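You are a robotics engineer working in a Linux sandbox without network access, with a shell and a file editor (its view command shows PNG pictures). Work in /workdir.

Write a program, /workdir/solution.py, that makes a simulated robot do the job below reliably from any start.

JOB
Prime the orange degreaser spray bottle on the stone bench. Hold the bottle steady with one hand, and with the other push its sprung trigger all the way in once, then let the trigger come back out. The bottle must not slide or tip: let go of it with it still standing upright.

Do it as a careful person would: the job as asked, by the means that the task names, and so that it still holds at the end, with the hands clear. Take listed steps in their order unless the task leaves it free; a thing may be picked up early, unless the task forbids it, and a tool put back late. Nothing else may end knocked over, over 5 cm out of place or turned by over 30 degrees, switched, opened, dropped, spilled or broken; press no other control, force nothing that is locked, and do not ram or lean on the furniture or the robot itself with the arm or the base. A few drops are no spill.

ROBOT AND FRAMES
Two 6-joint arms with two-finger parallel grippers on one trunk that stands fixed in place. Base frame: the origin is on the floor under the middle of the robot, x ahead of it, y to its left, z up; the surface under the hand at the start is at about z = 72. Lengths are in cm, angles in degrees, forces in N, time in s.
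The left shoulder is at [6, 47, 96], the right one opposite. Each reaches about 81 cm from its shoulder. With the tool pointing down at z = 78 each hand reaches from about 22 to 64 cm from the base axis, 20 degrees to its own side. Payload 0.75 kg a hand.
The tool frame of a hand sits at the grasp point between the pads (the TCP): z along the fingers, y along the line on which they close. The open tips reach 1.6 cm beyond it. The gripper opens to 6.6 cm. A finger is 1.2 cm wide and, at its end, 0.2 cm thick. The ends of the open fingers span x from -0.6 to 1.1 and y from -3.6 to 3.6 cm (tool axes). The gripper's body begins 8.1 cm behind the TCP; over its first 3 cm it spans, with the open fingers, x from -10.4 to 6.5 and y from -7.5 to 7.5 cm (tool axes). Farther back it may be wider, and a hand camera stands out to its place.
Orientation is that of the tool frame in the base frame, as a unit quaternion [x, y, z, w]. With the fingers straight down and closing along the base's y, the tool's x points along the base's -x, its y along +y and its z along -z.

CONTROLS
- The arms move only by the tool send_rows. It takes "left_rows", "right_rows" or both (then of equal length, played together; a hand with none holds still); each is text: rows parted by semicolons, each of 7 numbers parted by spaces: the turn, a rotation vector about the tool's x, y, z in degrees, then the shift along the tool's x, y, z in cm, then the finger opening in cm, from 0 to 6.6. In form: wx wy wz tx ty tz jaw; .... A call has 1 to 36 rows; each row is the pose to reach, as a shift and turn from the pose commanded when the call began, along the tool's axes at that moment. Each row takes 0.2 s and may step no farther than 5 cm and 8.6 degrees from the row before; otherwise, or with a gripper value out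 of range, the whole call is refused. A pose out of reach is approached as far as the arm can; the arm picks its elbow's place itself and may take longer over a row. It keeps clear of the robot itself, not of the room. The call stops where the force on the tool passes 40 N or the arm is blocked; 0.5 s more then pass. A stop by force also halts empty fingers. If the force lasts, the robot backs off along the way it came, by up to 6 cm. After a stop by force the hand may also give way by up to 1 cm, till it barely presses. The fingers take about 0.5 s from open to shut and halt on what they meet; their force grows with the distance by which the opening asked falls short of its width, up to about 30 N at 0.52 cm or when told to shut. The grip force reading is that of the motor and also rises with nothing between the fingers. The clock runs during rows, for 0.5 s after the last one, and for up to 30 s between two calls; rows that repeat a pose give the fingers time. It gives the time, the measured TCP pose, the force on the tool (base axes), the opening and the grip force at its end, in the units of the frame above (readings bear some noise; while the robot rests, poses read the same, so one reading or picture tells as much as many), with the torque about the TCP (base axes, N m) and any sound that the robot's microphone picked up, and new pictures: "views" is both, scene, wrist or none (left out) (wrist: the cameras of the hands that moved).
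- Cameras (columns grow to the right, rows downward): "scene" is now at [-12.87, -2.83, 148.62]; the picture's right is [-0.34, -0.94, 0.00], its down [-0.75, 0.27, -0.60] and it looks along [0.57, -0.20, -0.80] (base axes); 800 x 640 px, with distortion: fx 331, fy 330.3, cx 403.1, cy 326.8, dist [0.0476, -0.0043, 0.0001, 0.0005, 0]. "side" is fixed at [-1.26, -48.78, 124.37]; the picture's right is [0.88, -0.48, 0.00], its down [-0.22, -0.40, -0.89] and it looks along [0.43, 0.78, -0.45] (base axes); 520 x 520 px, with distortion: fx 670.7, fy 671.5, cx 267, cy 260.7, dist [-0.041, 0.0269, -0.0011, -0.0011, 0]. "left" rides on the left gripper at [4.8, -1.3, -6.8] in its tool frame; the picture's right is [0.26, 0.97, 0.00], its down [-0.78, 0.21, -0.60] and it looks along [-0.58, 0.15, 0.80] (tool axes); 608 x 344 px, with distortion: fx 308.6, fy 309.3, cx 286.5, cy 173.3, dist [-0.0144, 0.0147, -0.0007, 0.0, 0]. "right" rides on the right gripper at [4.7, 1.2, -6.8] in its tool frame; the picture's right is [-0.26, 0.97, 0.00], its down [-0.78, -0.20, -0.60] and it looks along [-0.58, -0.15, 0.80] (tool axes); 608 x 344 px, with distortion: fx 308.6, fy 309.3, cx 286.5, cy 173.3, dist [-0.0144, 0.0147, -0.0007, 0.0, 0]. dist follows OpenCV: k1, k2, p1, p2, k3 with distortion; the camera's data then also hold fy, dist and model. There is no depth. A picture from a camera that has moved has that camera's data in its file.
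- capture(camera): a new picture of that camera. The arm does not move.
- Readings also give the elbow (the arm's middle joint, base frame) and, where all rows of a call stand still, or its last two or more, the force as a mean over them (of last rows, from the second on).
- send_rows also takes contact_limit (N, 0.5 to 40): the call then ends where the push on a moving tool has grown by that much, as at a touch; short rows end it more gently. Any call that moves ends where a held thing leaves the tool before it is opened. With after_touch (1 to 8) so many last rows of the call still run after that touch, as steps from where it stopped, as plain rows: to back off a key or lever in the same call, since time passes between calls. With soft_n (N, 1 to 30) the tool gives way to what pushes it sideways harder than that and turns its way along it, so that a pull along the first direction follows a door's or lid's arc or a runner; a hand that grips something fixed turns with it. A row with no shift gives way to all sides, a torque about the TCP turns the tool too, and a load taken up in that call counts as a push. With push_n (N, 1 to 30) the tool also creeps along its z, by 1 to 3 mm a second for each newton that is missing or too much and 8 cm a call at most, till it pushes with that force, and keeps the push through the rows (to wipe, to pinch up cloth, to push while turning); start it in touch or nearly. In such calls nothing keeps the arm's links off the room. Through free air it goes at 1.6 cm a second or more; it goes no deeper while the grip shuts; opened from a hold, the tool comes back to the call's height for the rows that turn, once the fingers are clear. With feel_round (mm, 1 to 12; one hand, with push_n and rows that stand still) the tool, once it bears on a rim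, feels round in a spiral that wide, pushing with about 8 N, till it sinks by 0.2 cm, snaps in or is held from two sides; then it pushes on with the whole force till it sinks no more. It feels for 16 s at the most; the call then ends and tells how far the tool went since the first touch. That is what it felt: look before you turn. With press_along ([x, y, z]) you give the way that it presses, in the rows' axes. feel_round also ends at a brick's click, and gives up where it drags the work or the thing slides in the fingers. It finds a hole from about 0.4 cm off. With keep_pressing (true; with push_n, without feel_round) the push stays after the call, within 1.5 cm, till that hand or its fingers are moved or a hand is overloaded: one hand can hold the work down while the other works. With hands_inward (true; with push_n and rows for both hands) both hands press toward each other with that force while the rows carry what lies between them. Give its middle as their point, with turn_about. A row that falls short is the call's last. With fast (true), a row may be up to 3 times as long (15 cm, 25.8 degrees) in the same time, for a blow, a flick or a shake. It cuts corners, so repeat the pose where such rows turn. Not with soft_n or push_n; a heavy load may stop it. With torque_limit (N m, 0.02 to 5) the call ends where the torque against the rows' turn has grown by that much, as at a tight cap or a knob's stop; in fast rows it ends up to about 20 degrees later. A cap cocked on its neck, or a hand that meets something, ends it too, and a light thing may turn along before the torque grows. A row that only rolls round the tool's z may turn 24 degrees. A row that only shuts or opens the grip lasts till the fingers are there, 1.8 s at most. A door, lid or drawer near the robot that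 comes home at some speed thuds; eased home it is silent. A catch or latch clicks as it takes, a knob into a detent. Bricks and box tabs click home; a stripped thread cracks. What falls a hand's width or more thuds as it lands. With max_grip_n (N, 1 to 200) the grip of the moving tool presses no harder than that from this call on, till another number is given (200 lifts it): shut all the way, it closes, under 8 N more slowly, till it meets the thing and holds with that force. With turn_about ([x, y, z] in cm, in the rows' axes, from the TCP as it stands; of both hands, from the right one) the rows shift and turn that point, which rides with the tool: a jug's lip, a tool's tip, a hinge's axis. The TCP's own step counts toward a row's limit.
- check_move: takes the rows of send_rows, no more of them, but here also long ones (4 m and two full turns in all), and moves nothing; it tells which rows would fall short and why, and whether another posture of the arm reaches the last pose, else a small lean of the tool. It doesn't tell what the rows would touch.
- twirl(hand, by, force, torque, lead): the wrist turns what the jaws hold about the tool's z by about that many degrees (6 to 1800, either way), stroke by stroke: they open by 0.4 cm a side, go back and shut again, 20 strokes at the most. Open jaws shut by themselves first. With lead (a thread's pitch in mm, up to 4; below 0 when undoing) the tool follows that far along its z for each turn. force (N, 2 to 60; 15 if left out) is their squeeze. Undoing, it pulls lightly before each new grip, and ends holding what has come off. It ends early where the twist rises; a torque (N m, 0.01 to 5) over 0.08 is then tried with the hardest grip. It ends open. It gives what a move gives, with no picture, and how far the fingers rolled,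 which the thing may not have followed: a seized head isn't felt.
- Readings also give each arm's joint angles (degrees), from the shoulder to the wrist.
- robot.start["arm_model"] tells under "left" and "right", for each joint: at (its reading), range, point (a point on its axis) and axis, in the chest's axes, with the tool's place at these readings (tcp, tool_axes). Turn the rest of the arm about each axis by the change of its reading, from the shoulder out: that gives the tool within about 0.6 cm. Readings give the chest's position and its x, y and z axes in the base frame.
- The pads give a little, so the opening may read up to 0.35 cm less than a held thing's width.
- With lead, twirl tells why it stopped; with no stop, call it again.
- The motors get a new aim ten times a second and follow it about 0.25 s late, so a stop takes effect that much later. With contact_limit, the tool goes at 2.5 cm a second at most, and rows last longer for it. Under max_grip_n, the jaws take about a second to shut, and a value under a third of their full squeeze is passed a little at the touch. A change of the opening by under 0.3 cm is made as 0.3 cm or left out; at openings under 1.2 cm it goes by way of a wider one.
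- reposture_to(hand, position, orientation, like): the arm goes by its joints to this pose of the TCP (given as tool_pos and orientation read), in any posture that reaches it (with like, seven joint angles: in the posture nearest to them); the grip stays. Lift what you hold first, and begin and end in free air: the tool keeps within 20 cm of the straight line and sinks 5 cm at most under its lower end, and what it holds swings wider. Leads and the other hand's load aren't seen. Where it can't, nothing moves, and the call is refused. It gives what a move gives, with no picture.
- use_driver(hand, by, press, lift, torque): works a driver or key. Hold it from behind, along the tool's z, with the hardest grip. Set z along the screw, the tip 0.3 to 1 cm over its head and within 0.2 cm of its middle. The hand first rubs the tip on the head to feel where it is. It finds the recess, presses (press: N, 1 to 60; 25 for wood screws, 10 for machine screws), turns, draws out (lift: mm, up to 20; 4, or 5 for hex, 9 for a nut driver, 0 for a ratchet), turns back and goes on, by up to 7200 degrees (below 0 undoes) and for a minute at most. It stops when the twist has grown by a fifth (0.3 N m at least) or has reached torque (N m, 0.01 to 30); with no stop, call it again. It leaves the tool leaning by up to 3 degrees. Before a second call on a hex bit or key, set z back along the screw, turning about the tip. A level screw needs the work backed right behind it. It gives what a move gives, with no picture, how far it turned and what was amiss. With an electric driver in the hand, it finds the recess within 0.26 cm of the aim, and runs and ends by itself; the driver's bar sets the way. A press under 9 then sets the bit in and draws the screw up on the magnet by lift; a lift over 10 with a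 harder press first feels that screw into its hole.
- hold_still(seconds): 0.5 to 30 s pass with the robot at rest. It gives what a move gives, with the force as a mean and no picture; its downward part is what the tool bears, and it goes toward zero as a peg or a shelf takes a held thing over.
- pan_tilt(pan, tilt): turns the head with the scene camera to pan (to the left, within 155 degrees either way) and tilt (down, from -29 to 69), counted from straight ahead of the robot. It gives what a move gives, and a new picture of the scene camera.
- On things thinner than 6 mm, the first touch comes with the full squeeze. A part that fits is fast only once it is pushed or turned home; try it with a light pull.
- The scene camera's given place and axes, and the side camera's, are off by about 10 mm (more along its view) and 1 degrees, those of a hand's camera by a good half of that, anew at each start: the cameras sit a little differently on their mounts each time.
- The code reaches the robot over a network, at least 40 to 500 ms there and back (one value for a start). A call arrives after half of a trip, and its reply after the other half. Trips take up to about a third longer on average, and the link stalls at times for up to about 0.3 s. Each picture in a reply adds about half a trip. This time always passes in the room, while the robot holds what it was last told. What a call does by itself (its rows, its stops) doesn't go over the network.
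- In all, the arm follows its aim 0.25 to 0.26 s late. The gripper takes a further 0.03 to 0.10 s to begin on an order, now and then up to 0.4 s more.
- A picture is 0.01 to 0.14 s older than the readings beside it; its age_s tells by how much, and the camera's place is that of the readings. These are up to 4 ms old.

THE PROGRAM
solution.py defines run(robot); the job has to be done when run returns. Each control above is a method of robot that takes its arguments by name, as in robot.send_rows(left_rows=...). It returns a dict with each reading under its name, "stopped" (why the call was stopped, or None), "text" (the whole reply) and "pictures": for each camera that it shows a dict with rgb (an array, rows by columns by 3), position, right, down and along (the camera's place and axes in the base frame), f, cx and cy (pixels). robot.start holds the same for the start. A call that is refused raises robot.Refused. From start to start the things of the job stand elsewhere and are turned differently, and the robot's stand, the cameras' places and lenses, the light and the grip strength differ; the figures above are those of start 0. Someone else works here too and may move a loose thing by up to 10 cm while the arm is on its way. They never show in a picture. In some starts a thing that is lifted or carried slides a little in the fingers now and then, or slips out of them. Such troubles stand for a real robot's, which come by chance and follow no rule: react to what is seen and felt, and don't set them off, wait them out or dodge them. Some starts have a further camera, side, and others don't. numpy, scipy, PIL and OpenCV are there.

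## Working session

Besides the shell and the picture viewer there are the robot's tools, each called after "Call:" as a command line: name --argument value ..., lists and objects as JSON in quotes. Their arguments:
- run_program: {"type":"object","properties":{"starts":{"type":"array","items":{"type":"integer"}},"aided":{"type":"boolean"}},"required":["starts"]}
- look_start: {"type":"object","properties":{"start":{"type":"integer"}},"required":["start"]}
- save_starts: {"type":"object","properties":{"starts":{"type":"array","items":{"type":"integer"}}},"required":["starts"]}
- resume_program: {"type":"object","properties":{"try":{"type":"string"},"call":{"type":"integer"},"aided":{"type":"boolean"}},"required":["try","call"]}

Start 0 reads:
t: 0.0
left_tool_pos: [34.15, 9.39, 103.75]
left_orientation: [0.001, 1.0, 0.005, -0.003]
left_wrist_force: [-0.1, 0.2, 0.3]
left_wrist_torque: [-0.03, -0.01, -0.01]
left_gripper_width: 6.6
left_finger_force: 0.0
left_joint angles: [53.2, 23.3, 0.0, 61.9, 0.0, 95.5, 53.1]
left_elbow: [16.39, 33.11, 121.2]
right_tool_pos: [32.9, -13.05, 103.37]
right_orientation: [0.0, 1.0, -0.005, -0.003]
right_wrist_force: [-0.1, 0.0, -0.3]
right_wrist_torque: [0.0, -0.07, -0.01]
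right_gripper_width: 6.6
right_finger_force: 0.1
right_joint angles: [51.6, 15.1, 0.0, 75.0, -0.1, 90.6, 51.6]
right_elbow: [14.38, -36.39, 123.4]
chest position: [0.01, -0.0, 96.02]
chest axes: [[1.0, -0.0002, 0.0], [0.0002, 1.0, 0.0], [0.0, 0.0, 1.0]]
head pan, tilt: [-19.8, 52.9]
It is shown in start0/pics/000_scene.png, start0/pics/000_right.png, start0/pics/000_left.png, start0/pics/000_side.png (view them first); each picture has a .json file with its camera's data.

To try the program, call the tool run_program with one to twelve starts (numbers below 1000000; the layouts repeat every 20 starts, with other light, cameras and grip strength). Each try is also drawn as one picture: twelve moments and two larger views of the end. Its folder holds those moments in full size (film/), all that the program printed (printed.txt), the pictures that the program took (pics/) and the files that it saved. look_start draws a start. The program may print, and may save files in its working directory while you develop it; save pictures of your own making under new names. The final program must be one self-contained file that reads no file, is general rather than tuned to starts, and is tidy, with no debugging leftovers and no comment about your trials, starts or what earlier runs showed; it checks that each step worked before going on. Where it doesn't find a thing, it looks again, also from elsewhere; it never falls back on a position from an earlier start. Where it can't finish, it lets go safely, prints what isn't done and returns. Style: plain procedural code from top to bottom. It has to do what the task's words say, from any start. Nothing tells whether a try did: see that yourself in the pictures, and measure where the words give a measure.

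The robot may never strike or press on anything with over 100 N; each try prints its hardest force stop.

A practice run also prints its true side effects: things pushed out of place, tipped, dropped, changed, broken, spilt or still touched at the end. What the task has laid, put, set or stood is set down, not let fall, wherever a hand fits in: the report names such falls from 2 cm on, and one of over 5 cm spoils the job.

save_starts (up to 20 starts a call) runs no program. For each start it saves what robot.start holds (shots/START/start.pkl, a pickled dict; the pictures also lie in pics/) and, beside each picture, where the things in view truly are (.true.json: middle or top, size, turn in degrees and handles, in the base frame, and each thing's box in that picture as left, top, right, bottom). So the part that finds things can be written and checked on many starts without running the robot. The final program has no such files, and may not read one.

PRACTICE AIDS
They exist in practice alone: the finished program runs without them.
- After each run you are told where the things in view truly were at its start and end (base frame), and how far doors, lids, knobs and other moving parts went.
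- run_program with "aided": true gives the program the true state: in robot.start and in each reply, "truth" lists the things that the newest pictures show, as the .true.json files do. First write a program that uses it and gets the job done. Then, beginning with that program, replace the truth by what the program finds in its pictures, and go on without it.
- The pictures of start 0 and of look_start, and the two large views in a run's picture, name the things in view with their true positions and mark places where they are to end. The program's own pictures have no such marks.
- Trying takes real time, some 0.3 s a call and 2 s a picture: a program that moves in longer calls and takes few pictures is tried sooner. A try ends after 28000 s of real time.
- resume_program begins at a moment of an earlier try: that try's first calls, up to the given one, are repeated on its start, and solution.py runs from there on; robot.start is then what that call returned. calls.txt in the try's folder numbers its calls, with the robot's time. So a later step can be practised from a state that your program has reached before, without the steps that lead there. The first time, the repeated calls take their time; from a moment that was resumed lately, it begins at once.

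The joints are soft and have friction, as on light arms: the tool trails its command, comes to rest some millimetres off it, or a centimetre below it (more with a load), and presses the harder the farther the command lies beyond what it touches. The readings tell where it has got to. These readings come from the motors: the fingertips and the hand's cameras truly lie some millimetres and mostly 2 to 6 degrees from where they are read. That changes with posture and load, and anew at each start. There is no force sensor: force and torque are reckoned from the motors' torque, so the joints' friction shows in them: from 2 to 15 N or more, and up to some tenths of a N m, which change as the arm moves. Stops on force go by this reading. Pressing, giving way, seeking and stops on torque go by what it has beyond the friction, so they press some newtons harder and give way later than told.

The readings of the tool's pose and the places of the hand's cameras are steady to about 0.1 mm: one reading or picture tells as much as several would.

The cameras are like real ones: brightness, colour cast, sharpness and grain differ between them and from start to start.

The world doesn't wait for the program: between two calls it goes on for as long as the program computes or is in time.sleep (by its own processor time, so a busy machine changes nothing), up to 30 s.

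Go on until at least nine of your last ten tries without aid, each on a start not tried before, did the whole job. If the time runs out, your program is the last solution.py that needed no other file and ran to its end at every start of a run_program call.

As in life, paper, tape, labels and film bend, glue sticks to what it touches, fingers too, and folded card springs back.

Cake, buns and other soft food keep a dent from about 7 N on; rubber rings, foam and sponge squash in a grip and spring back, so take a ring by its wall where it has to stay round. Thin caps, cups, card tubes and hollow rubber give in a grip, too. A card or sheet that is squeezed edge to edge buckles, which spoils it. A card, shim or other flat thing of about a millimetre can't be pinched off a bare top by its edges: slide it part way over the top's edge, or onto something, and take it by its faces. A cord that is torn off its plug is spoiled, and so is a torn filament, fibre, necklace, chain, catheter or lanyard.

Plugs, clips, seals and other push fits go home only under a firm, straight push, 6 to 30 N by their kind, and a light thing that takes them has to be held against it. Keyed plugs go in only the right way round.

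```bash
cd /workdir; ls -laR . | head -50; cat start0/pics/*.json
```

```text
.:
total 16
drwxr-xr-x  4 agent agent 4096 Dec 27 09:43 .
drwxr-xr-x 22 root  root  4096 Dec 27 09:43 ..
drwxr-xr-x  2 agent agent 4096 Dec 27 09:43 pics
drwxr-xr-x  3 agent agent 4096 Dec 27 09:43 start0

./pics:
total 8
drwxr-xr-x 2 agent agent 4096 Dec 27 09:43 .
drwxr-xr-x 4 agent agent 4096 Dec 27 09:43 ..

./start0:
total 12
drwxr-xr-x 3 agent agent 4096 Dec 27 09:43 .
drwxr-xr-x 4 agent agent 4096 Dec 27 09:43 ..
drwxr-xr-x 2 agent agent 4096 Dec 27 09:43 pics

./start0/pics:
total 1780
drwxr-xr-x 2 agent agent   4096 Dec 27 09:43 .
drwxr-xr-x 3 agent agent   4096 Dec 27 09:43 ..
-rw-r--r-- 1 agent agent    271 Jan  1  1970 000_left.json
-rw-r--r-- 1 agent agent 286149 Jan  1  1970 000_left.png
-rw-r--r-- 1 agent agent    273 Jan  1  1970 000_right.json
-rw-r--r-- 1 agent agent 306374 Jan  1  1970 000_right.png
-rw-r--r-- 1 agent agent    275 Jan  1  1970 000_scene.json
-rw-r--r-- 1 agent agent 782972 Jan  1  1970 000_scene.png
-rw-r--r-- 1 agent agent    274 Jan  1  1970 000_side.json
-rw-r--r-- 1 agent agent 416637 Jan  1  1970 000_side.png
{"position": [29.49, 8.06, 110.47], "right": [-0.2541, 0.9671, 0.0118], "down": [0.7797, 0.1976, 0.5941], "along": [0.5724, 0.1602, -0.8043], "f": 308.6, "cx": 286.5, "cy": 173.3, "fy": 309.3, "dist": [-0.0144, 0.0147, -0.0007, 0.0, 0], "model": "radial", "age_s": 0.035}{"position": [28.21, -11.79, 110.23], "right": [0.256, 0.9666, -0.0116], "down": [0.7785, -0.199, 0.5954], "along": [0.5732, -0.1615, -0.8034], "f": 308.6, "cx": 286.5, "cy": 173.3, "fy": 309.3, "dist": [-0.0144, 0.0147, -0.0007, 0.0, 0], "model": "radial", "age_s": 0.025}{"position": [-12.87, -2.83, 148.62], "right": [-0.3397, -0.9405, 0.0], "down": [-0.7507, 0.2711, -0.6025], "along":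 [0.5667, -0.2047, -0.7981], "f": 331.0, "cx": 403.1, "cy": 326.8, "fy": 330.3, "dist": [0.0476, -0.0043, 0.0001, 0.0005, 0], "model": "radial", "age_s": 0.05}{"position": [-1.26, -48.78, 124.37], "right": [0.878, -0.4786, 0.0], "down": [-0.2153, -0.395, -0.8931], "along": [0.4274, 0.7841, -0.4499], "f": 670.7, "cx": 267.0, "cy": 260.7, "fy": 671.5, "dist": [-0.041, 0.0269, -0.0011, -0.0011, 0], "model": "radial", "age_s": 0.025}
```

View /workdir/start0/pics/000_scene.png

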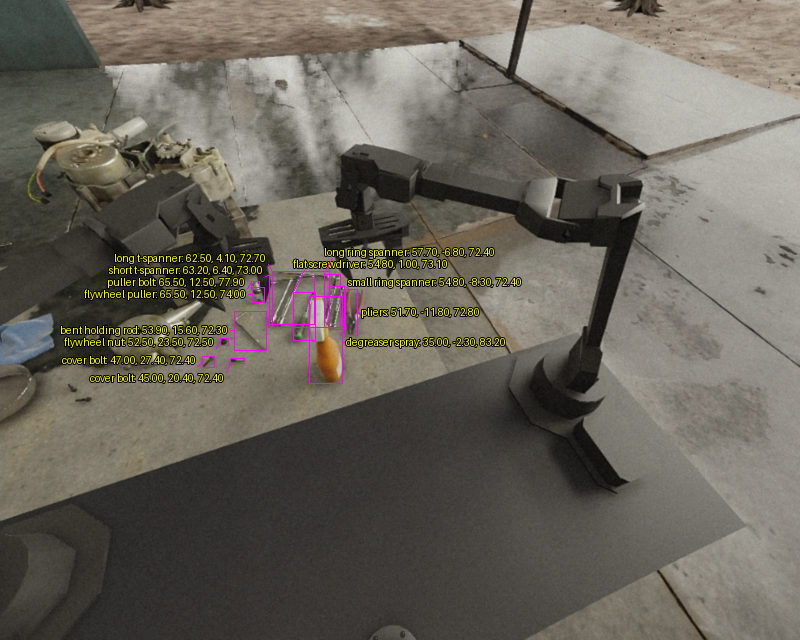

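View /workdir/start0/pics/000_right.png

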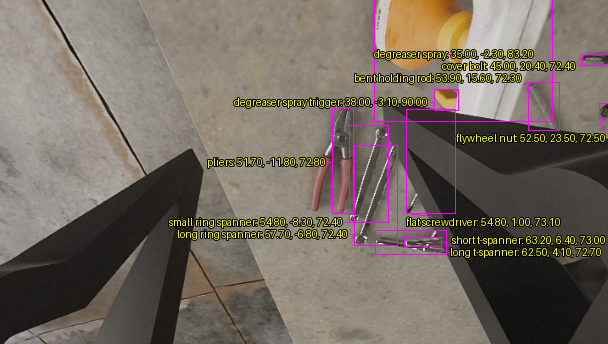

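View /workdir/start0/pics/000_left.png

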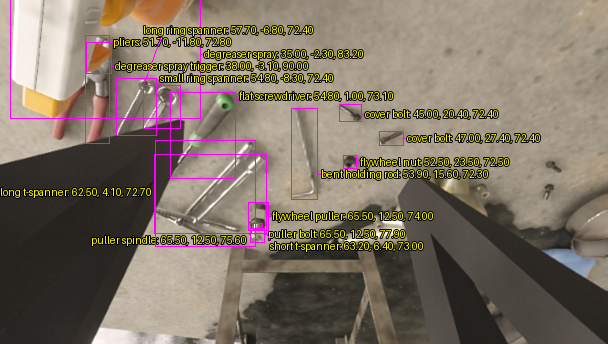

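View /workdir/start0/pics/000_side.png

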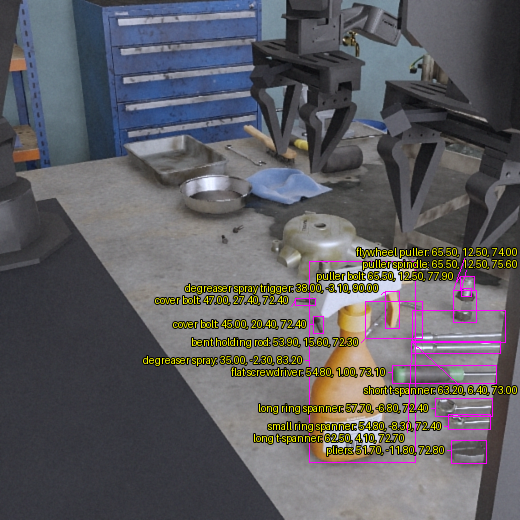

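Call:
save_starts --starts '[0,1,2,3,4,5,6,7,8,9,10,11,12,13,14,15,16,17,18,19]'

```text
shots/0: start.pkl, pics/000_scene.true.json, pics/000_right.true.json, pics/000_left.true.json, pics/000_side.true.json
shots/1: start.pkl, pics/000_scene.true.json, pics/000_right.true.json, pics/000_left.true.json, pics/000_side.true.json
shots/2: start.pkl, pics/000_scene.true.json, pics/000_right.true.json, pics/000_left.true.json, pics/000_side.true.json
shots/3: start.pkl, pics/000_scene.true.json, pics/000_right.true.json, pics/000_left.true.json, pics/000_side.true.json
shots/4: start.pkl, pics/000_scene.true.json, pics/000_right.true.json, pics/000_left.true.json, pics/000_side.true.json
shots/5: start.pkl, pics/000_scene.true.json, pics/000_right.true.json, pics/000_left.true.json, pics/000_side.true.json
shots/6: start.pkl, pics/000_scene.true.json, pics/000_right.true.json, pics/000_left.true.json, pics/000_side.true.json
shots/7: start.pkl, pics/000_scene.true.json, pics/000_right.true.json, pics/000_left.true.json, pics/000_side.true.json
shots/8: start.pkl, pics/000_scene.true.json, pics/000_right.true.json, pics/000_left.true.json, pics/000_side.true.json
shots/9: start.pkl, pics/000_scene.true.json, pics/000_right.true.json, pics/000_left.true.json, pics/000_side.true.json
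shots/10: start.pkl, pics/000_scene.true.json, pics/000_right.true.json, pics/000_left.true.json, pics/000_side.true.json
shots/11: start.pkl, pics/000_scene.true.json, pics/000_right.true.json, pics/000_left.true.json, pics/000_side.true.json
shots/12: start.pkl, pics/000_scene.true.json, pics/000_right.true.json, pics/000_left.true.json, pics/000_side.true.json
shots/13: start.pkl, pics/000_scene.true.json, pics/000_right.true.json, pics/000_left.true.json, pics/000_side.true.json
shots/14: start.pkl, pics/000_scene.true.json, pics/000_right.true.json, pics/000_left.true.json, pics/000_side.true.json
shots/15: start.pkl, pics/000_scene.true.json, pics/000_right.true.json, pics/000_left.true.json, pics/000_side.true.json
shots/16: start.pkl, pics/000_scene.true.json, pics/000_right.true.json, pics/000_left.true.json, pics/000_side.true.json
shots/17: start.pkl, pics/000_scene.true.json, pics/000_right.true.json, pics/000_left.true.json, pics/000_side.true.json
shots/18: start.pkl, pics/000_scene.true.json, pics/000_right.true.json, pics/000_left.true.json, pics/000_side.true.json
shots/19: start.pkl, pics/000_scene.true.json, pics/000_right.true.json, pics/000_left.true.json, pics/000_side.true.json
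```

```bash
cd /workdir; ls shots shots/0 shots/0/*; cat shots/0/pics/*scene.true.json; nproc; free -g; python3 -c "import cv2, scipy, numpy; print(cv2.__version__, scipy.__version__, numpy.__version__)"; pip list 2>/dev/null
```

```text
shots/0/start.pkl

shots:
0
1
10
11
12
13
14
15
16
17
18
19
2
3
4
5
6
7
8
9

shots/0:
pics
start.pkl

shots/0/pics:
000_left.json
000_left.png
000_left.true.json
000_right.json
000_right.png
000_right.true.json
000_scene.json
000_scene.png
000_scene.true.json
000_side.json
000_side.png
000_side.true.json
{"time_s": 0.0, "things": [{"name": "degreaser spray", "centre": [35.0, -2.3, 83.2], "size": [9.9, 5.2, 22.5], "yaw": 165.0, "tilt": 0, "foot_top_z": [72.0, 94.5], "box": [309, 296, 342, 383]}, {"name": "degreaser spray trigger", "centre": [38.0, -3.1, 90.0], "handles": [[38.7, -3.3, 89.5]], "moves": "turns", "axis": [0.25, 0.97, 0.0], "pivot": [37.6, -3.0, 92.3], "now": -0.0, "shut_open": [0.0, 20.0]}, {"name": "cover bolt", "centre": [45.0, 20.4, 72.4], "size": [1.2, 1.0, 3.2], "yaw": -26.0, "tilt": 85, "foot_top_z": [71.5, 73.3], "box": [230, 358, 244, 363]}, {"name": "pliers", "centre": [51.7, -11.8, 72.8], "size": [17.3, 4.0, 1.6], "yaw": 160.0, "tilt": 1, "foot_top_z": [71.8, 73.7], "handles": [[55.2, -13.9, 72.7]], "box": [345, 289, 357, 335]}, {"name": "flat screwdriver", "centre": [54.8, 1.0, 73.1], "size": [18.4, 2.4, 2.2], "yaw": -24.0, "tilt": 0, "foot_top_z": [72.0, 74.2], "handles": [[50.1, 3.1, 73.0]], "box": [293, 292, 315, 340]}, {"name": "bent holding rod", "centre": [53.9, 15.6, 72.3], "size": [15.4, 4.6, 1.0], "yaw": -152.0, "tilt": 0, "foot_top_z": [71.9, 72.8], "box": [234, 311, 266, 350]}, {"name": "cover bolt", "centre": [47.0, 27.4, 72.4], "size": [1.2, 1.0, 3.2], "yaw": 51.0, "tilt": 85, "foot_top_z": [71.5, 73.3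], "box": [202, 356, 214, 367]}, {"name": "small ring spanner", "centre": [54.8, -8.3, 72.4], "size": [16.7, 1.8, 0.8], "yaw": 157.0, "tilt": 0, "foot_top_z": [72.0, 72.8], "box": [329, 286, 344, 329]}, {"name": "flywheel nut", "centre": [52.5, 23.5, 72.5], "size": [1.8, 1.5, 1.0], "yaw": -70.0, "tilt": 0, "foot_top_z": [72.0, 72.9], "box": [220, 338, 228, 345]}, {"name": "long ring spanner", "centre": [57.7, -6.8, 72.4], "size": [22.4, 2.6, 0.8], "yaw": 156.0, "tilt": 0, "foot_top_z": [72.0, 72.8], "box": [324, 274, 340, 327]}, {"name": "puller bolt", "centre": [65.5, 12.5, 77.9], "handles": [[65.5, 12.5, 78.0]], "moves": "turns", "axis": [0.0, 0.0, -1.0], "pivot": [65.5, 12.5, 77.8], "now": 0.0, "shut_open": [0.0, 1440.0], "box": [251, 281, 259, 289]}, {"name": "puller spindle", "centre": [65.5, 12.5, 75.6], "moves": "slides", "axis": [0.0, 0.0, -1.0], "now": 0.0, "shut_open": [0.0, 0.6]}, {"name": "flywheel puller", "centre": [65.5, 12.5, 74.0], "size": [3.1, 2.7, 4.1], "yaw": -90.0, "tilt": 0, "foot_top_z": [72.0, 76.1], "box": [252, 287, 264, 302]}, {"name": "short t-spanner", "centre": [63.2, 6.4, 73.0], "size": [14.4, 19.2, 1.5], "yaw": -117.0, "tilt": 6, "foot_top_z": [71.3, 74.7], "box": [269, 275, 314, 324]}, {"name": "long t-spanner", "centre": [62.5, 4.1, 72.7], "size": [18.3, 21.4, 1.8], "yaw": -115.0, "tilt": 1, "foot_top_z": [71.6, 73.8], "box": [272, 271, 329, 327]}]}2
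               total        used        free      shared  buff/cache   available
Mem:               3           0           3           0           0           3
Swap:              0           0           0
4.12.0 1.16.1 2.3.5
```

```bash
cd /workdir; cat > /tmp/a.py <<'E'
import json,pickle,glob
for s in range(20):
    seen={}
    for f in sorted(glob.glob(f'shots/{s}/pics/*.true.json')):
        for t in json.load(open(f))['things']:
            if 'degreaser' in t['name']: seen.setdefault(t['name'],t)
    d=pickle.load(open(f'shots/{s}/start.pkl','rb'))
    b=seen.get('degreaser spray');t=seen.get('degreaser spray trigger')
    print(s,b['centre'],b['size'],b['yaw'],b['foot_top_z'],'|',t and (t['centre'],t['handles'],t['axis'],t['pivot'],t['shut_open']), list(d['pictures']))
    print('    ',d['left_tool_pos'],d['right_tool_pos'],d['chest position'],d['head pan, tilt'], d['pictures']['scene']['position'])
d=pickle.load(open(f'shots/0/start.pkl','rb'))
for k,v in d.items():
    if k!='pictures': print(k,v)
for k,v in d['pictures'].items(): print(k,{a:(b if a!='rgb' else b.shape) for a,b in v.items()})
E
python3 /tmp/a.py
```

```text
0 [35.0, -2.3, 83.2] [9.9, 5.2, 22.5] 165.0 [72.0, 94.5] | ([38.0, -3.1, 90.0], [[38.7, -3.3, 89.5]], [0.25, 0.97, 0.0], [37.6, -3.0, 92.3], [0.0, 20.0]) ['scene', 'right', 'left', 'side']
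     [34.15, 9.39, 103.75] [32.9, -13.05, 103.37] [0.01, -0.0, 96.02] [-19.8, 52.9] [-12.87  -2.83 148.62]
1 [38.0, 11.5, 83.2] [9.9, 5.2, 22.5] 121.0 [72.0, 94.5] | ([39.6, 8.8, 90.0], [[40.0, 8.3, 89.5]], [0.86, 0.52, 0.0], [39.4, 9.2, 92.3], [0.0, 20.0]) ['scene', 'right', 'left', 'side']
     [34.7, 33.16, 95.79] [35.1, -4.17, 97.73] [0.01, 0.02, 96.0] [29.5, 43.7] [-12.59   4.59 150.04]
2 [46.7, 8.9, 83.2] [9.9, 5.2, 22.5] -78.0 [72.0, 94.5] | ([46.1, 11.9, 90.0], [[45.9, 12.6, 89.5]], [-0.98, -0.21, 0.0], [46.2, 11.5, 92.3], [0.0, 20.0]) ['scene', 'right', 'left', 'side']
     [48.46, 34.6, 99.05] [28.66, -4.09, 94.49] [0.0, -0.0, 96.0] [9.5, 50.2] [-12.17   1.42 149.02]
3 [49.2, 10.9, 83.2] [9.9, 5.2, 22.5] 57.0 [72.0, 94.5] | ([47.6, 8.3, 90.0], [[47.2, 7.7, 89.5]], [0.84, -0.55, 0.0], [47.8, 8.7, 92.3], [0.0, 20.0]) ['scene', 'right', 'left', 'side']
     [47.86, 31.57, 97.89] [34.17, -9.26, 98.62] [0.0, 0.01, 96.01] [14.7, 52.4] [-12.59   2.13 148.69]
4 [29.1, -3.8, 83.2] [9.9, 5.2, 22.5] -134.0 [72.0, 94.5] | ([31.2, -1.6, 90.0], [[31.7, -1.1, 89.5]], [-0.71, 0.7, 0.0], [30.9, -1.9, 92.3], [0.0, 20.0]) ['scene', 'right', 'left', 'side']
     [34.89, 5.74, 99.35] [37.27, -18.95, 101.55] [0.01, 0.02, 96.02] [-21.8, 60.4] [-13.87  -2.73 147.59]
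5 [44.9, 5.4, 83.2] [9.9, 5.2, 22.5] -162.0 [72.0, 94.5] | ([47.8, 6.4, 90.0], [[48.5, 6.6, 89.5]], [-0.3, 0.95, 0.0], [47.4, 6.3, 92.3], [0.0, 20.0]) ['scene', 'right', 'left', 'side']
     [38.76, 27.49, 96.87] [40.27, -10.97, 93.58] [0.02, -0.01, 96.01] [-4.5, 54.2] [-12.55  -0.64 148.44]
6 [37.4, 2.1, 83.2] [9.9, 5.2, 22.5] 47.0 [72.0, 94.5] | ([35.3, -0.2, 90.0], [[34.9, -0.7, 89.5]], [0.73, -0.68, 0.0], [35.6, 0.1, 92.3], [0.0, 20.0]) ['scene', 'right', 'left', 'side']
     [38.05, 17.33, 98.76] [33.71, -10.84, 102.17] [0.0, -0.01, 96.0] [13.2, 60.9] [-13.59   1.67 147.53]
7 [44.0, 0.2, 83.2] [9.9, 5.2, 22.5] 142.0 [72.0, 94.5] | ([46.4, -1.7, 90.0], [[46.9, -2.1, 89.5]], [0.61, 0.79, 0.0], [46.1, -1.4, 92.3], [0.0, 20.0]) ['scene', 'right', 'left', 'side']
     [32.28, 14.64, 102.79] [37.4, -18.71, 101.24] [0.01, 0.01, 96.0] [18.2, 45.6] [-12.02   2.86 149.74]
8 [39.5, -10.1, 83.2] [9.9, 5.2, 22.5] -51.0 [72.0, 94.5] | ([37.6, -7.7, 90.0], [[37.1, -7.2, 89.5]], [-0.78, -0.62, 0.0], [37.8, -8.1, 92.3], [0.0, 20.0]) ['scene', 'right', 'left', 'side']
     [34.94, 5.54, 98.79] [43.39, -40.57, 95.57] [0.01, -0.02, 96.01] [-15.4, 51.4] [-12.49  -2.26 148.85]
9 [42.7, 11.6, 83.2] [9.9, 5.2, 22.5] 122.0 [72.0, 94.5] | ([44.4, 9.0, 90.0], [[44.7, 8.4, 89.5]], [0.85, 0.53, 0.0], [44.1, 9.3, 92.3], [0.0, 20.0]) ['scene', 'right', 'left', 'side']
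     [39.65, 30.8, 98.78] [28.4, -5.59, 94.97] [-0.01, 0.01, 96.0] [5.9, 54.7] [-12.63   0.83 148.37]
10 [36.4, 0.7, 83.2] [9.9, 5.2, 22.5] 38.0 [72.0, 94.5] | ([34.0, -1.2, 90.0], [[33.5, -1.7, 89.5]], [0.62, -0.78, 0.0], [34.4, -1.0, 92.3], [0.0, 20.0]) ['scene', 'right', 'left', 'side']
     [36.3, 20.69, 101.9] [33.46, -11.5, 99.19] [-0.01, 0.0, 96.0] [8.9, 54.8] [-12.7    1.26 148.35]
11 [35.0, 16.6, 83.2] [9.9, 5.2, 22.5] -8.0 [72.0, 94.5] | ([31.9, 17.0, 90.0], [[31.2, 17.1, 89.5]], [-0.13, -0.99, 0.0], [32.3, 17.0, 92.3], [0.0, 20.0]) ['scene', 'right', 'left', 'side']
     [36.43, 44.93, 98.77] [35.39, -0.78, 98.83] [0.01, -0.0, 95.99] [7.6, 61.0] [-13.49   0.96 147.52]
12 [35.2, 5.7, 83.2] [9.9, 5.2, 22.5] -42.0 [72.0, 94.5] | ([32.9, 7.7, 90.0], [[32.4, 8.1, 89.5]], [-0.66, -0.75, 0.0], [33.2, 7.4, 92.3], [0.0, 20.0]) ['scene', 'right', 'left', 'side']
     [37.98, 24.26, 96.35] [34.3, -8.78, 100.58] [-0.0, 0.0, 96.0] [10.9, 43.9] [-11.57   1.75 150.01]
13 [39.9, -3.9, 83.2] [9.9, 5.2, 22.5] -167.0 [72.0, 94.5] | ([42.9, -3.2, 90.0], [[43.6, -3.1, 89.5]], [-0.22, 0.98, 0.0], [42.5, -3.3, 92.3], [0.0, 20.0]) ['scene', 'right', 'left', 'side']
     [38.56, 16.28, 98.39] [37.24, -18.93, 95.91] [-0.01, 0.02, 96.01] [-10.1, 45.7] [-10.33  -1.85 148.26]
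14 [35.6, -7.6, 83.2] [9.9, 5.2, 22.5] -22.0 [72.0, 94.5] | ([32.8, -6.4, 90.0], [[32.1, -6.2, 89.5]], [-0.37, -0.93, 0.0], [33.2, -6.6, 92.3], [0.0, 20.0]) ['scene', 'right', 'left', 'side']
     [34.4, 8.4, 103.87] [35.13, -22.69, 103.62] [-0.01, -0.0, 96.01] [14.7, 51.8] [-12.51   2.14 148.78]
15 [36.9, -9.5, 83.2] [9.9, 5.2, 22.5] 107.0 [72.0, 94.5] | ([37.8, -12.4, 90.0], [[38.0, -13.1, 89.5]], [0.96, 0.3, 0.0], [37.6, -12.0, 92.3], [0.0, 20.0]) ['scene', 'right', 'left', 'side']
     [35.3, 2.62, 96.58] [40.59, -26.49, 97.09] [0.0, -0.01, 95.99] [7.2, 46.2] [-11.69   1.13 149.65]
16 [33.2, -15.2, 83.2] [9.9, 5.2, 22.5] -78.0 [72.0, 94.5] | ([32.6, -12.2, 90.0], [[32.5, -11.5, 89.5]], [-0.98, -0.2, 0.0], [32.7, -12.6, 92.3], [0.0, 20.0]) ['scene', 'right', 'left', 'side']
     [28.9, -1.53, 92.94] [40.54, -43.24, 94.28] [-0.01, -0.01, 96.0] [-10.7, 61.6] [-13.63  -1.33 147.45]
17 [40.9, 6.3, 83.2] [9.9, 5.2, 22.5] 15.0 [72.0, 94.5] | ([37.9, 5.5, 90.0], [[37.3, 5.3, 89.5]], [0.26, -0.97, 0.0], [38.3, 5.6, 92.3], [0.0, 20.0]) ['scene', 'right', 'left', 'side']
     [48.74, 34.55, 94.66] [28.23, -6.36, 95.52] [-0.01, 0.0, 96.01] [13.0, 39.3] [-11.23   2.18 150.77]
18 [34.5, -3.0, 83.2] [9.9, 5.2, 22.5] 43.0 [72.0, 94.5] | ([32.3, -5.1, 90.0], [[31.8, -5.6, 89.5]], [0.69, -0.73, 0.0], [32.6, -4.8, 92.3], [0.0, 20.0]) ['scene', 'right', 'left', 'side']
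     [32.23, 14.65, 102.08] [37.5, -18.45, 101.71] [0.01, -0.0, 96.01] [9.4, 61.6] [-13.6    1.18 147.44]
19 [41.2, 10.8, 83.2] [9.9, 5.2, 22.5] 118.0 [72.0, 94.5] | ([42.6, 8.1, 90.0], [[42.9, 7.5, 89.5]], [0.89, 0.46, 0.0], [42.4, 8.5, 92.3], [0.0, 20.0]) ['scene', 'right', 'left', 'side']
     [45.21, 39.5, 98.77] [35.0, -5.0, 96.98] [0.0, -0.01, 96.01] [12.3, 40.3] [-11.29   2.06 150.61]
stopped None
text t: 0.0
left_tool_pos: [34.15, 9.39, 103.75]
left_orientation: [0.001, 1.0, 0.005, -0.003]
left_wrist_force: [-0.1, 0.2, 0.3]
left_wrist_torque: [-0.03, -0.01, -0.01]
left_gripper_width: 6.6
left_finger_force: 0.0
left_joint angles: [53.2, 23.3, 0.0, 61.9, 0.0, 95.5, 53.1]
left_elbow: [16.39, 33.11, 121.2]
right_tool_pos: [32.9, -13.05, 103.37]
right_orientation: [0.0, 1.0, -0.005, -0.003]
right_wrist_force: [-0.1, 0.0, -0.3]
right_wrist_torque: [0.0, -0.07, -0.01]
right_gripper_width: 6.6
right_finger_force: 0.1
right_joint angles: [51.6, 15.1, 0.0, 75.0, -0.1, 90.6, 51.6]
right_elbow: [14.38, -36.39, 123.4]
chest position: [0.01, -0.0, 96.02]
chest axes: [[1.0, -0.0002, 0.0], [0.0002, 1.0, 0.0], [0.0, 0.0, 1.0]]
head pan, tilt: [-19.8, 52.9]
t 0.0
left_tool_pos [34.15, 9.39, 103.75]
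left_orientation [0.001, 1.0, 0.005, -0.003]
left_wrist_force [-0.1, 0.2, 0.3]
left_wrist_torque [-0.03, -0.01, -0.01]
left_gripper_width 6.6
left_finger_force 0.0
left_joint angles [53.2, 23.3, 0.0, 61.9, 0.0, 95.5, 53.1]
left_elbow [16.39, 33.11, 121.2]
right_tool_pos [32.9, -13.05, 103.37]
right_orientation [0.0, 1.0, -0.005, -0.003]
right_wrist_force [-0.1, 0.0, -0.3]
right_wrist_torque [0.0, -0.07, -0.01]
right_gripper_width 6.6
right_finger_force 0.1
right_joint angles [51.6, 15.1, 0.0, 75.0, -0.1, 90.6, 51.6]
right_elbow [14.38, -36.39, 123.4]
chest position [0.01, -0.0, 96.02]
chest axes [[1.0, -0.0002, 0.0], [0.0002, 1.0, 0.0], [0.0, 0.0, 1.0]]
head pan, tilt [-19.8, 52.9]
arm_model {'left': {'at': [53.19, 23.3, 0.0, 61.91, -0.01, 95.54, 53.08], 'range': [[-175.0, 175.0], [-104.0, 70.0], [0.0, 0.0], [2.0, 178.0], [-175.0, 175.0], [-105.0, 126.0], [-175.0, 175.0]], 'point': [[6.0, 47.0, -4.81], [6.0, 47.0, 0.0], [6.0, 47.0, 0.0], [16.39, 33.12, 25.2], [28.33, 17.17, 26.87], [34.3, 9.19, 27.7], [34.22, 9.3, 17.23]], 'axis': [[0.0, 0.0, -1.0], [0.8006, 0.5992, 0.0], [0.0, 0.0, 0.0], [0.8006, 0.5992, 0.0], [-0.5971, 0.7978, -0.0835], [0.8006, 0.5992, 0.0001], [0.0077, -0.0105, 0.9999]], 'slides': [False, False, False, False, False, False, False], 'tcp': [34.15, 9.4, 7.73], 'tool_axes': [[-1.0, 0.001, 0.0069], [0.0011, 0.9999, 0.0104], [-0.0069, 0.0105, -0.9999]]}, 'right': {'at': [51.65, 15.11, 0.0, 75.0, -0.1, 90.6, 51.56], 'range': [[-175.0, 175.0], [-104.0, 70.0], [0.0, 0.0], [2.0, 178.0], [-175.0, 175.0], [-105.0, 126.0], [-175.0, 175.0]], 'point': [[6.0, -47.0, -4.8], [6.0, -47.0, 0.0], [6.0, -47.0, 0.0], [14.42, -36.36, 27.41], [26.83, -20.68, 27.37], [33.03, -12.83, 27.36], [32.97, -12.95, 16.88]], 'axis': [[0.0, 0.0, 1.0], [-0.7842, 0.6205, 0.0], [0.0, 0.0,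 0.0], [-0.7842, 0.6205, 0.0], [0.6205, 0.7842, -0.0019], [-0.7842, 0.6205, -0.0018], [-0.0062, -0.0108, -0.9999]], 'slides': [False, False, False, False, False, False, False], 'tcp': [32.92, -13.05, 7.38], 'tool_axes': [[-1.0, -0.0008, 0.0054], [-0.0008, 0.9999, -0.0108], [-0.0054, -0.0108, -0.9999]]}}
scene {'position': array([-12.87,  -2.83, 148.62]), 'right': array([-0.3397, -0.9405,  0.    ]), 'down': array([-0.7507,  0.2711, -0.6025]), 'along': array([ 0.5667, -0.2047, -0.7981]), 'f': 331.0, 'cx': 403.1, 'cy': 326.8, 'fy': 330.3, 'dist': array([ 0.0476, -0.0043,  0.0001,  0.0005,  0.    ]), 'model': 'radial', 'age_s': 0.05, 'rgb': (640, 800, 3)}
right {'position': array([ 28.21, -11.79, 110.23]), 'right': array([ 0.256 ,  0.9666, -0.0116]), 'down': array([ 0.7785, -0.199 ,  0.5954]), 'along': array([ 0.5732, -0.1615, -0.8034]), 'f': 308.6, 'cx': 286.5, 'cy': 173.3, 'fy': 309.3, 'dist': array([-0.0144,  0.0147, -0.0007,  0.    ,  0.    ]), 'model': 'radial', 'age_s': 0.025, 'rgb': (344, 608, 3)}
left {'position': array([ 29.49,   8.06, 110.47]), 'right': array([-0.2541,  0.9671,  0.0118]), 'down': array([0.7797, 0.1976, 0.5941]), 'along': array([ 0.5724,  0.1602, -0.8043]), 'f': 308.6, 'cx': 286.5, 'cy': 173.3, 'fy': 309.3, 'dist': array([-0.0144,  0.0147, -0.0007,  0.    ,  0.    ]), 'model': 'radial', 'age_s': 0.035, 'rgb': (344, 608, 3)}
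side {'position': array([ -1.26, -48.78, 124.37]), 'right': array([ 0.878 , -0.4786,  0.    ]), 'down': array([-0.2153, -0.395 , -0.8931]), 'along': array([ 0.4274,  0.7841, -0.4499]), 'f': 670.7, 'cx': 267.0, 'cy': 260.7, 'fy': 671.5, 'dist': array([-0.041 ,  0.0269, -0.0011, -0.0011,  0.    ]), 'model': 'radial', 'age_s': 0.025, 'rgb': (520, 520, 3)}
```

```bash
cd /workdir; mkdir -p tmp; cat > /tmp/b.py <<'E'
import json,pickle,glob,cv2,numpy as np
for cam in ['side','scene']:
    tiles=[]
    for s in range(20):
        d=pickle.load(open(f'shots/{s}/start.pkl','rb'))
        im=d['pictures'][cam]['rgb']
        b=[t for t in json.load(open(f'shots/{s}/pics/000_{cam}.true.json'))['things'] if t['name']=='degreaser spray']
        if b:
            l,t,r,bo=b[0]['box'];cx,cy=(l+r)//2,(t+bo)//2
        else: cx,cy=260,260
        h=140 if cam=='side' else 70
        p=cv2.copyMakeBorder(im,200,200,200,200,cv2.BORDER_CONSTANT)
        c=p[cy+200-h:cy+200+h,cx+200-h:cx+200+h]
        c=cv2.resize(c,(360,360),interpolation=cv2.INTER_CUBIC)
        cv2.putText(c,str(s),(5,20),0,0.7,(255,0,255),2)
        tiles.append(c)
    M=np.vstack([np.hstack(tiles[i*5:i*5+5]) for i in range(4)])
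    cv2.imwrite(f'tmp/m_{cam}.png',M[...,::-1])
E
python3 /tmp/b.py
```

```text
(no output)
```

View /workdir/tmp/m_side.png

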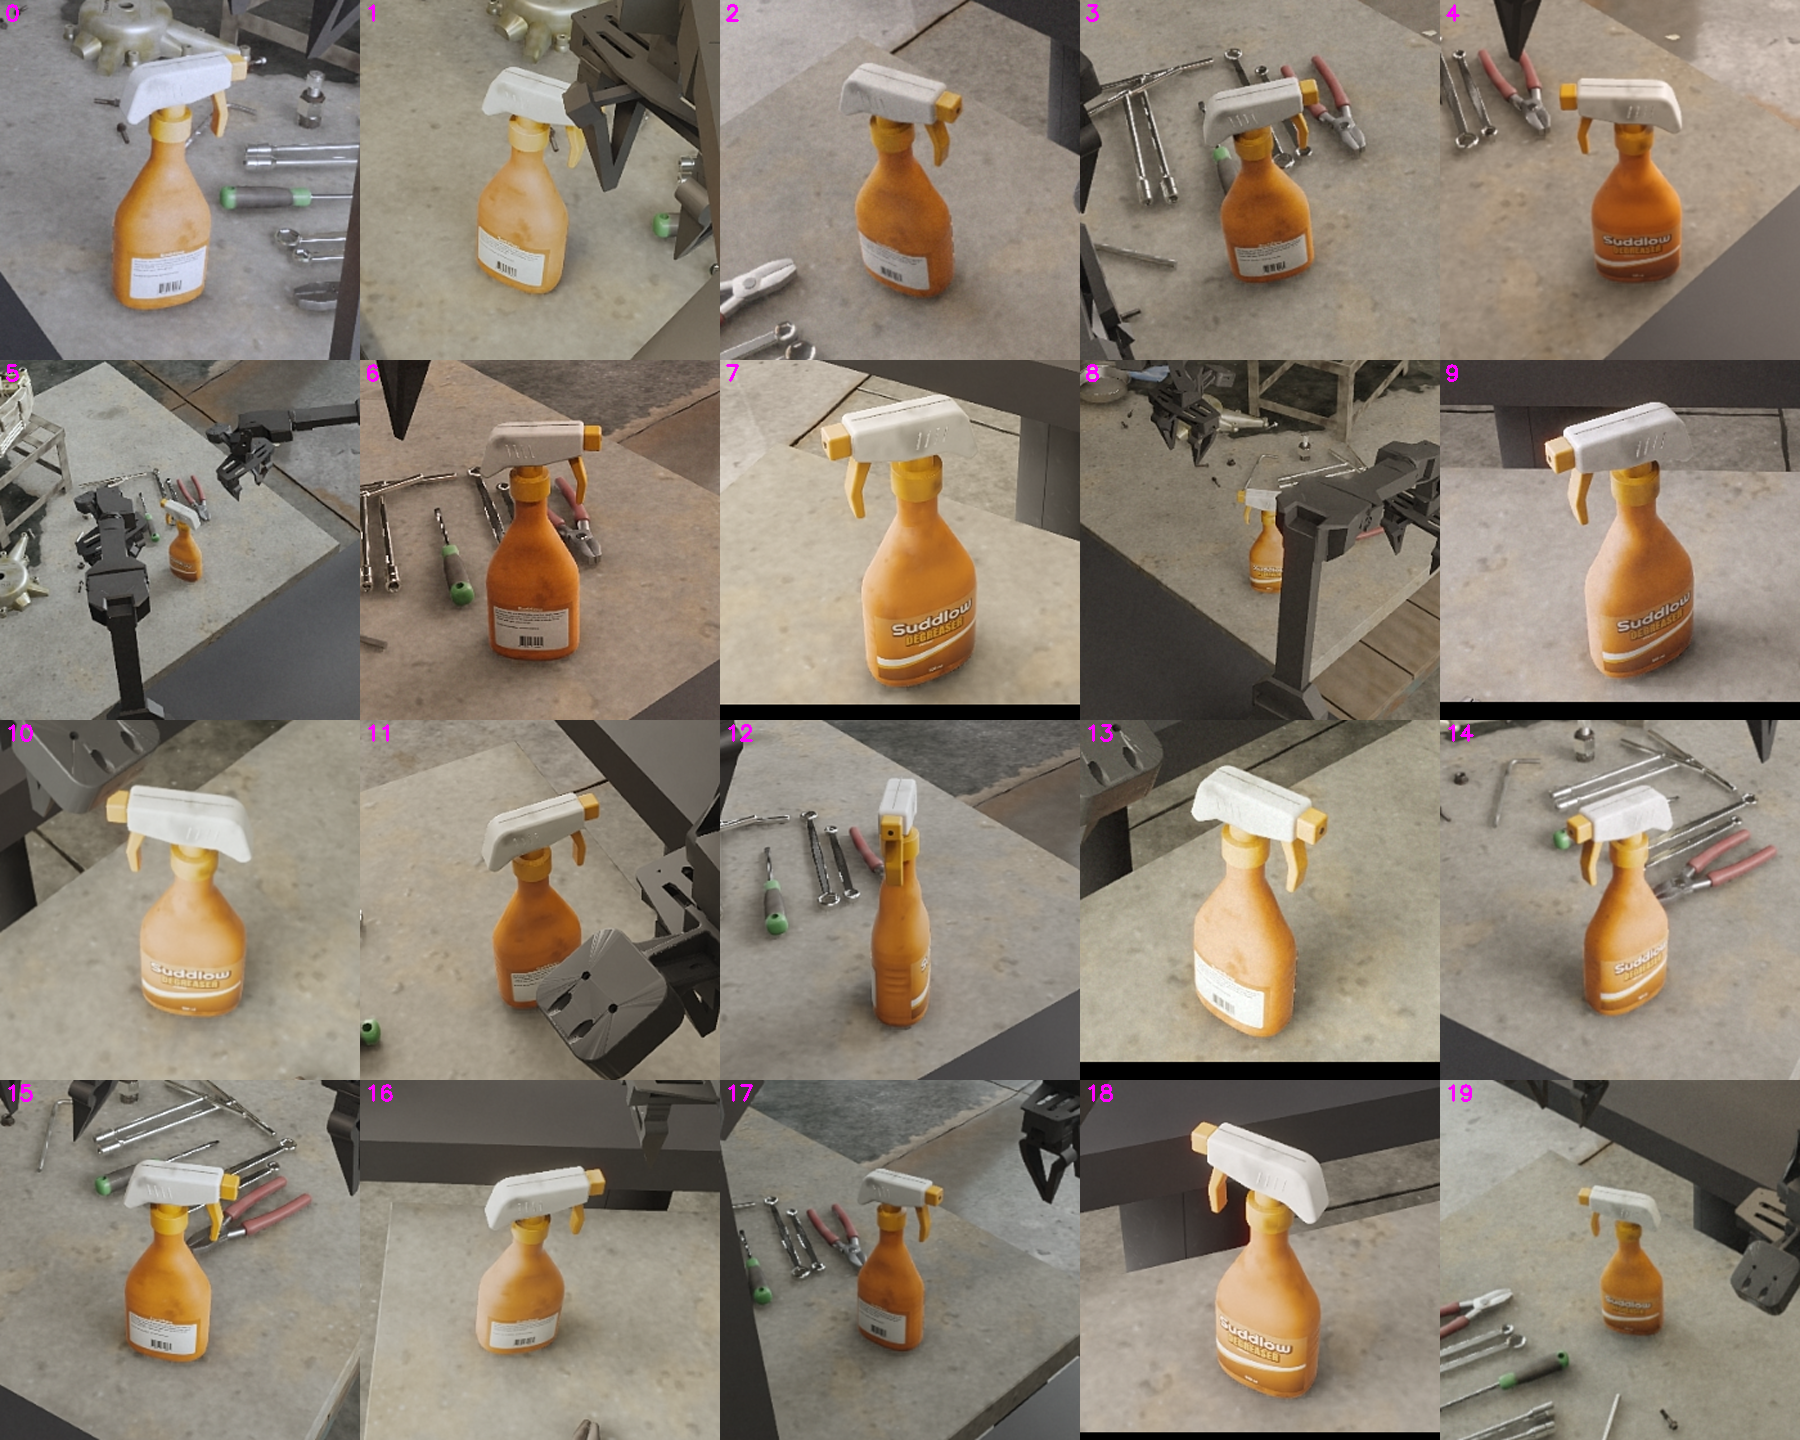

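View /workdir/tmp/m_scene.png

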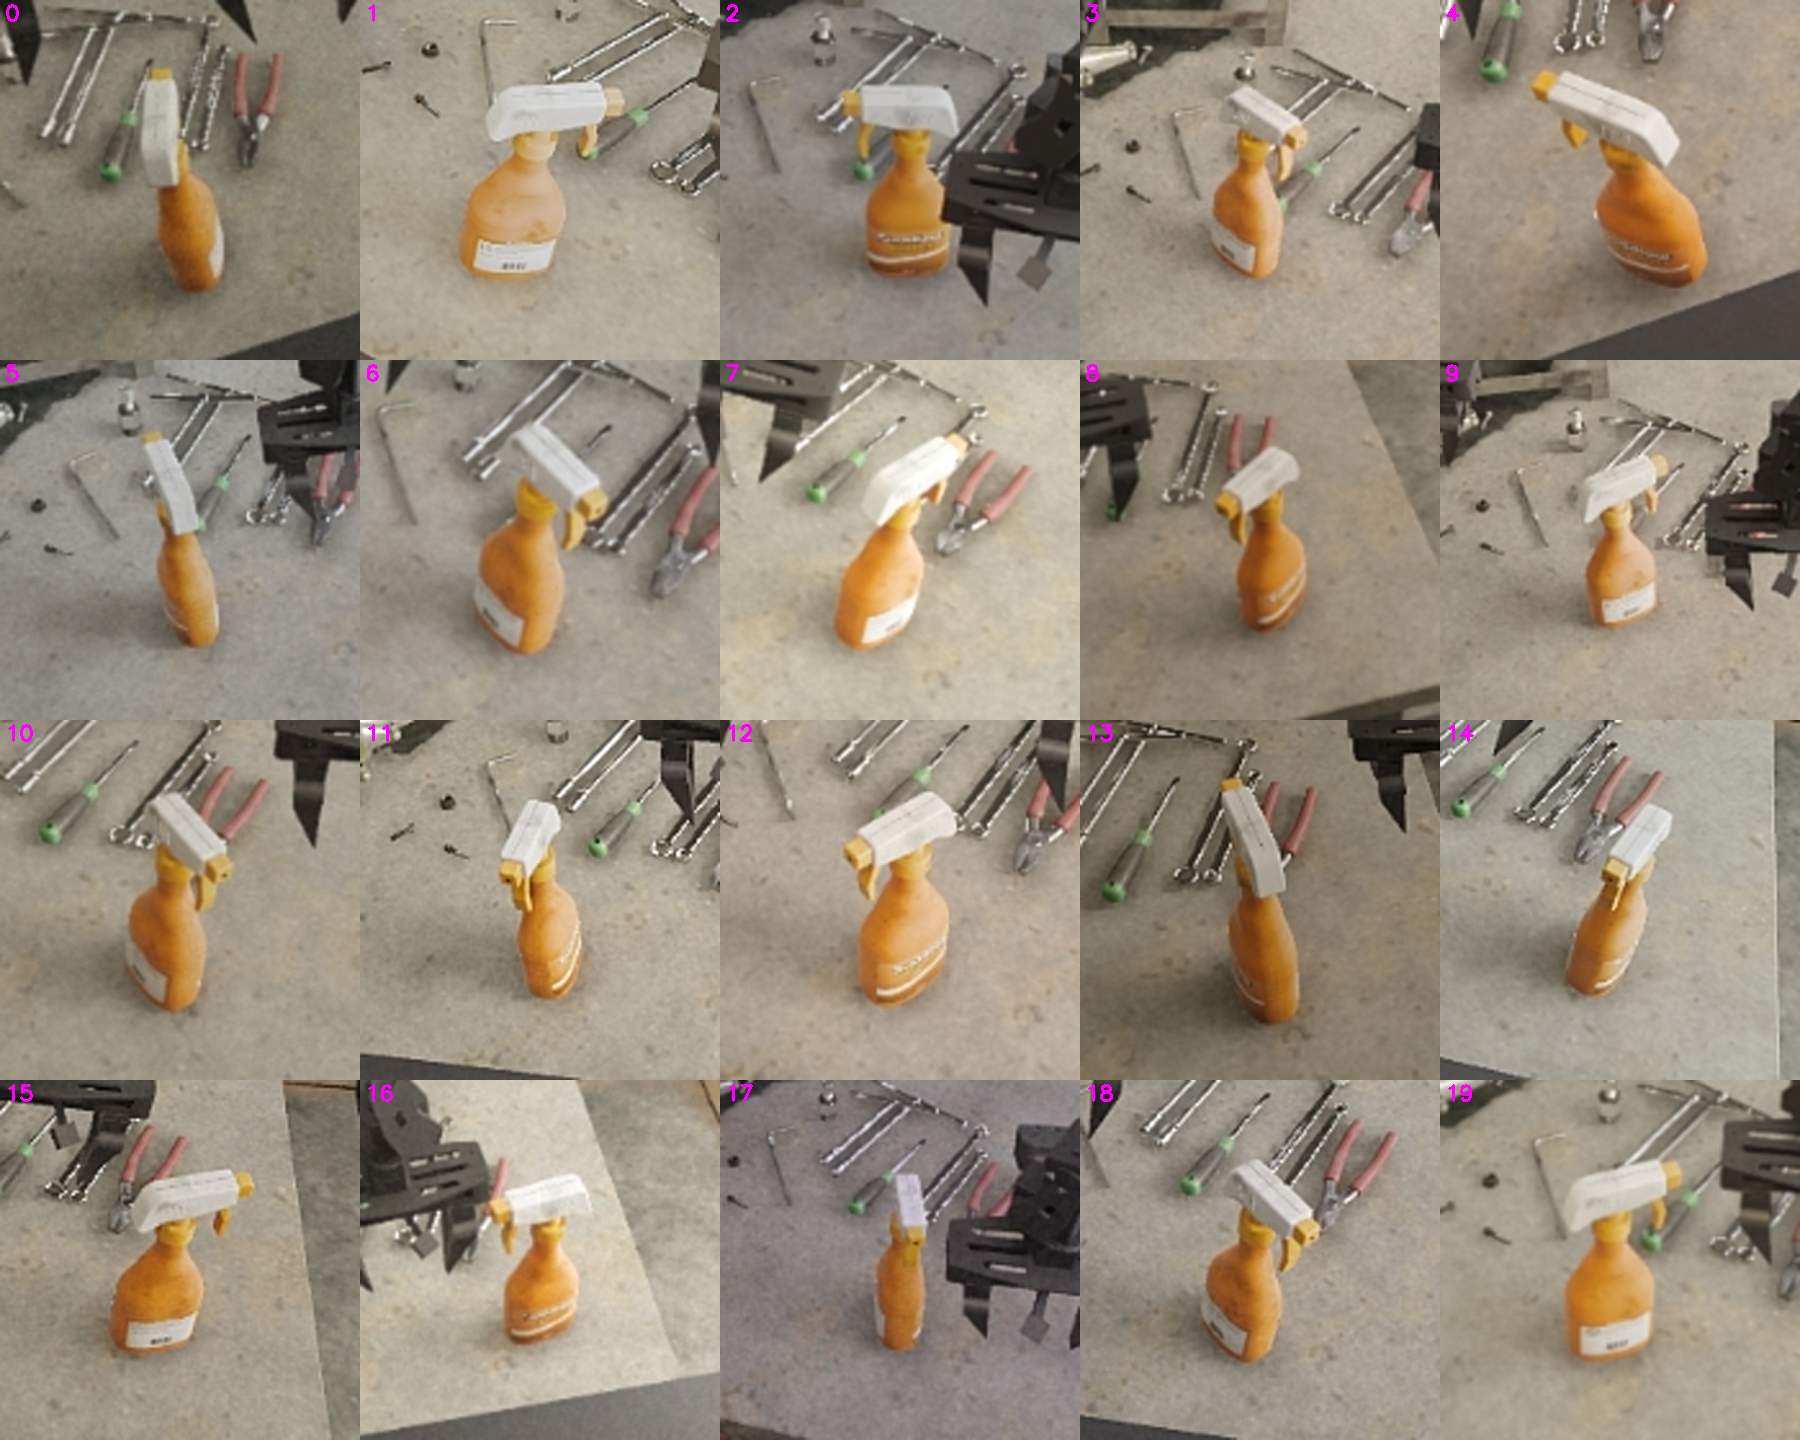

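```bash
cd /workdir; cat > /tmp/c.py <<'E'
import json,pickle,glob,cv2,numpy as np
tiles=[]
for s in [6,10,12,7]:
    cam='side'
    d=pickle.load(open(f'shots/{s}/start.pkl','rb'))
    im=d['pictures'][cam]['rgb']
    b=[t for t in json.load(open(f'shots/{s}/pics/000_{cam}.true.json'))['things'] if t['name']=='degreaser spray']
    l,t,r,bo=b[0]['box'];cx,cy=(l+r)//2,(t+bo)//2
    p=cv2.copyMakeBorder(im,200,200,200,200,cv2.BORDER_CONSTANT)
    c=p[cy+200-125:cy+200+125,cx+200-65:cx+200+65]
    tiles.append(cv2.resize(c,None,fx=3.6,fy=3.6,interpolation=cv2.INTER_CUBIC))
cv2.imwrite('tmp/z.png',np.hstack(tiles)[...,::-1])
tiles=[]
for s in [1,11,16,5]:
    d=pickle.load(open(f'shots/{s}/start.pkl','rb'))
    tiles.append(cv2.resize(d['pictures']['side']['rgb'],(780,780)))
cv2.imwrite('tmp/z2.png',np.vstack([np.hstack(tiles[:2]),np.hstack(tiles[2:])])[...,::-1])
E
python3 /tmp/c.py
```

```text
(no output)
```

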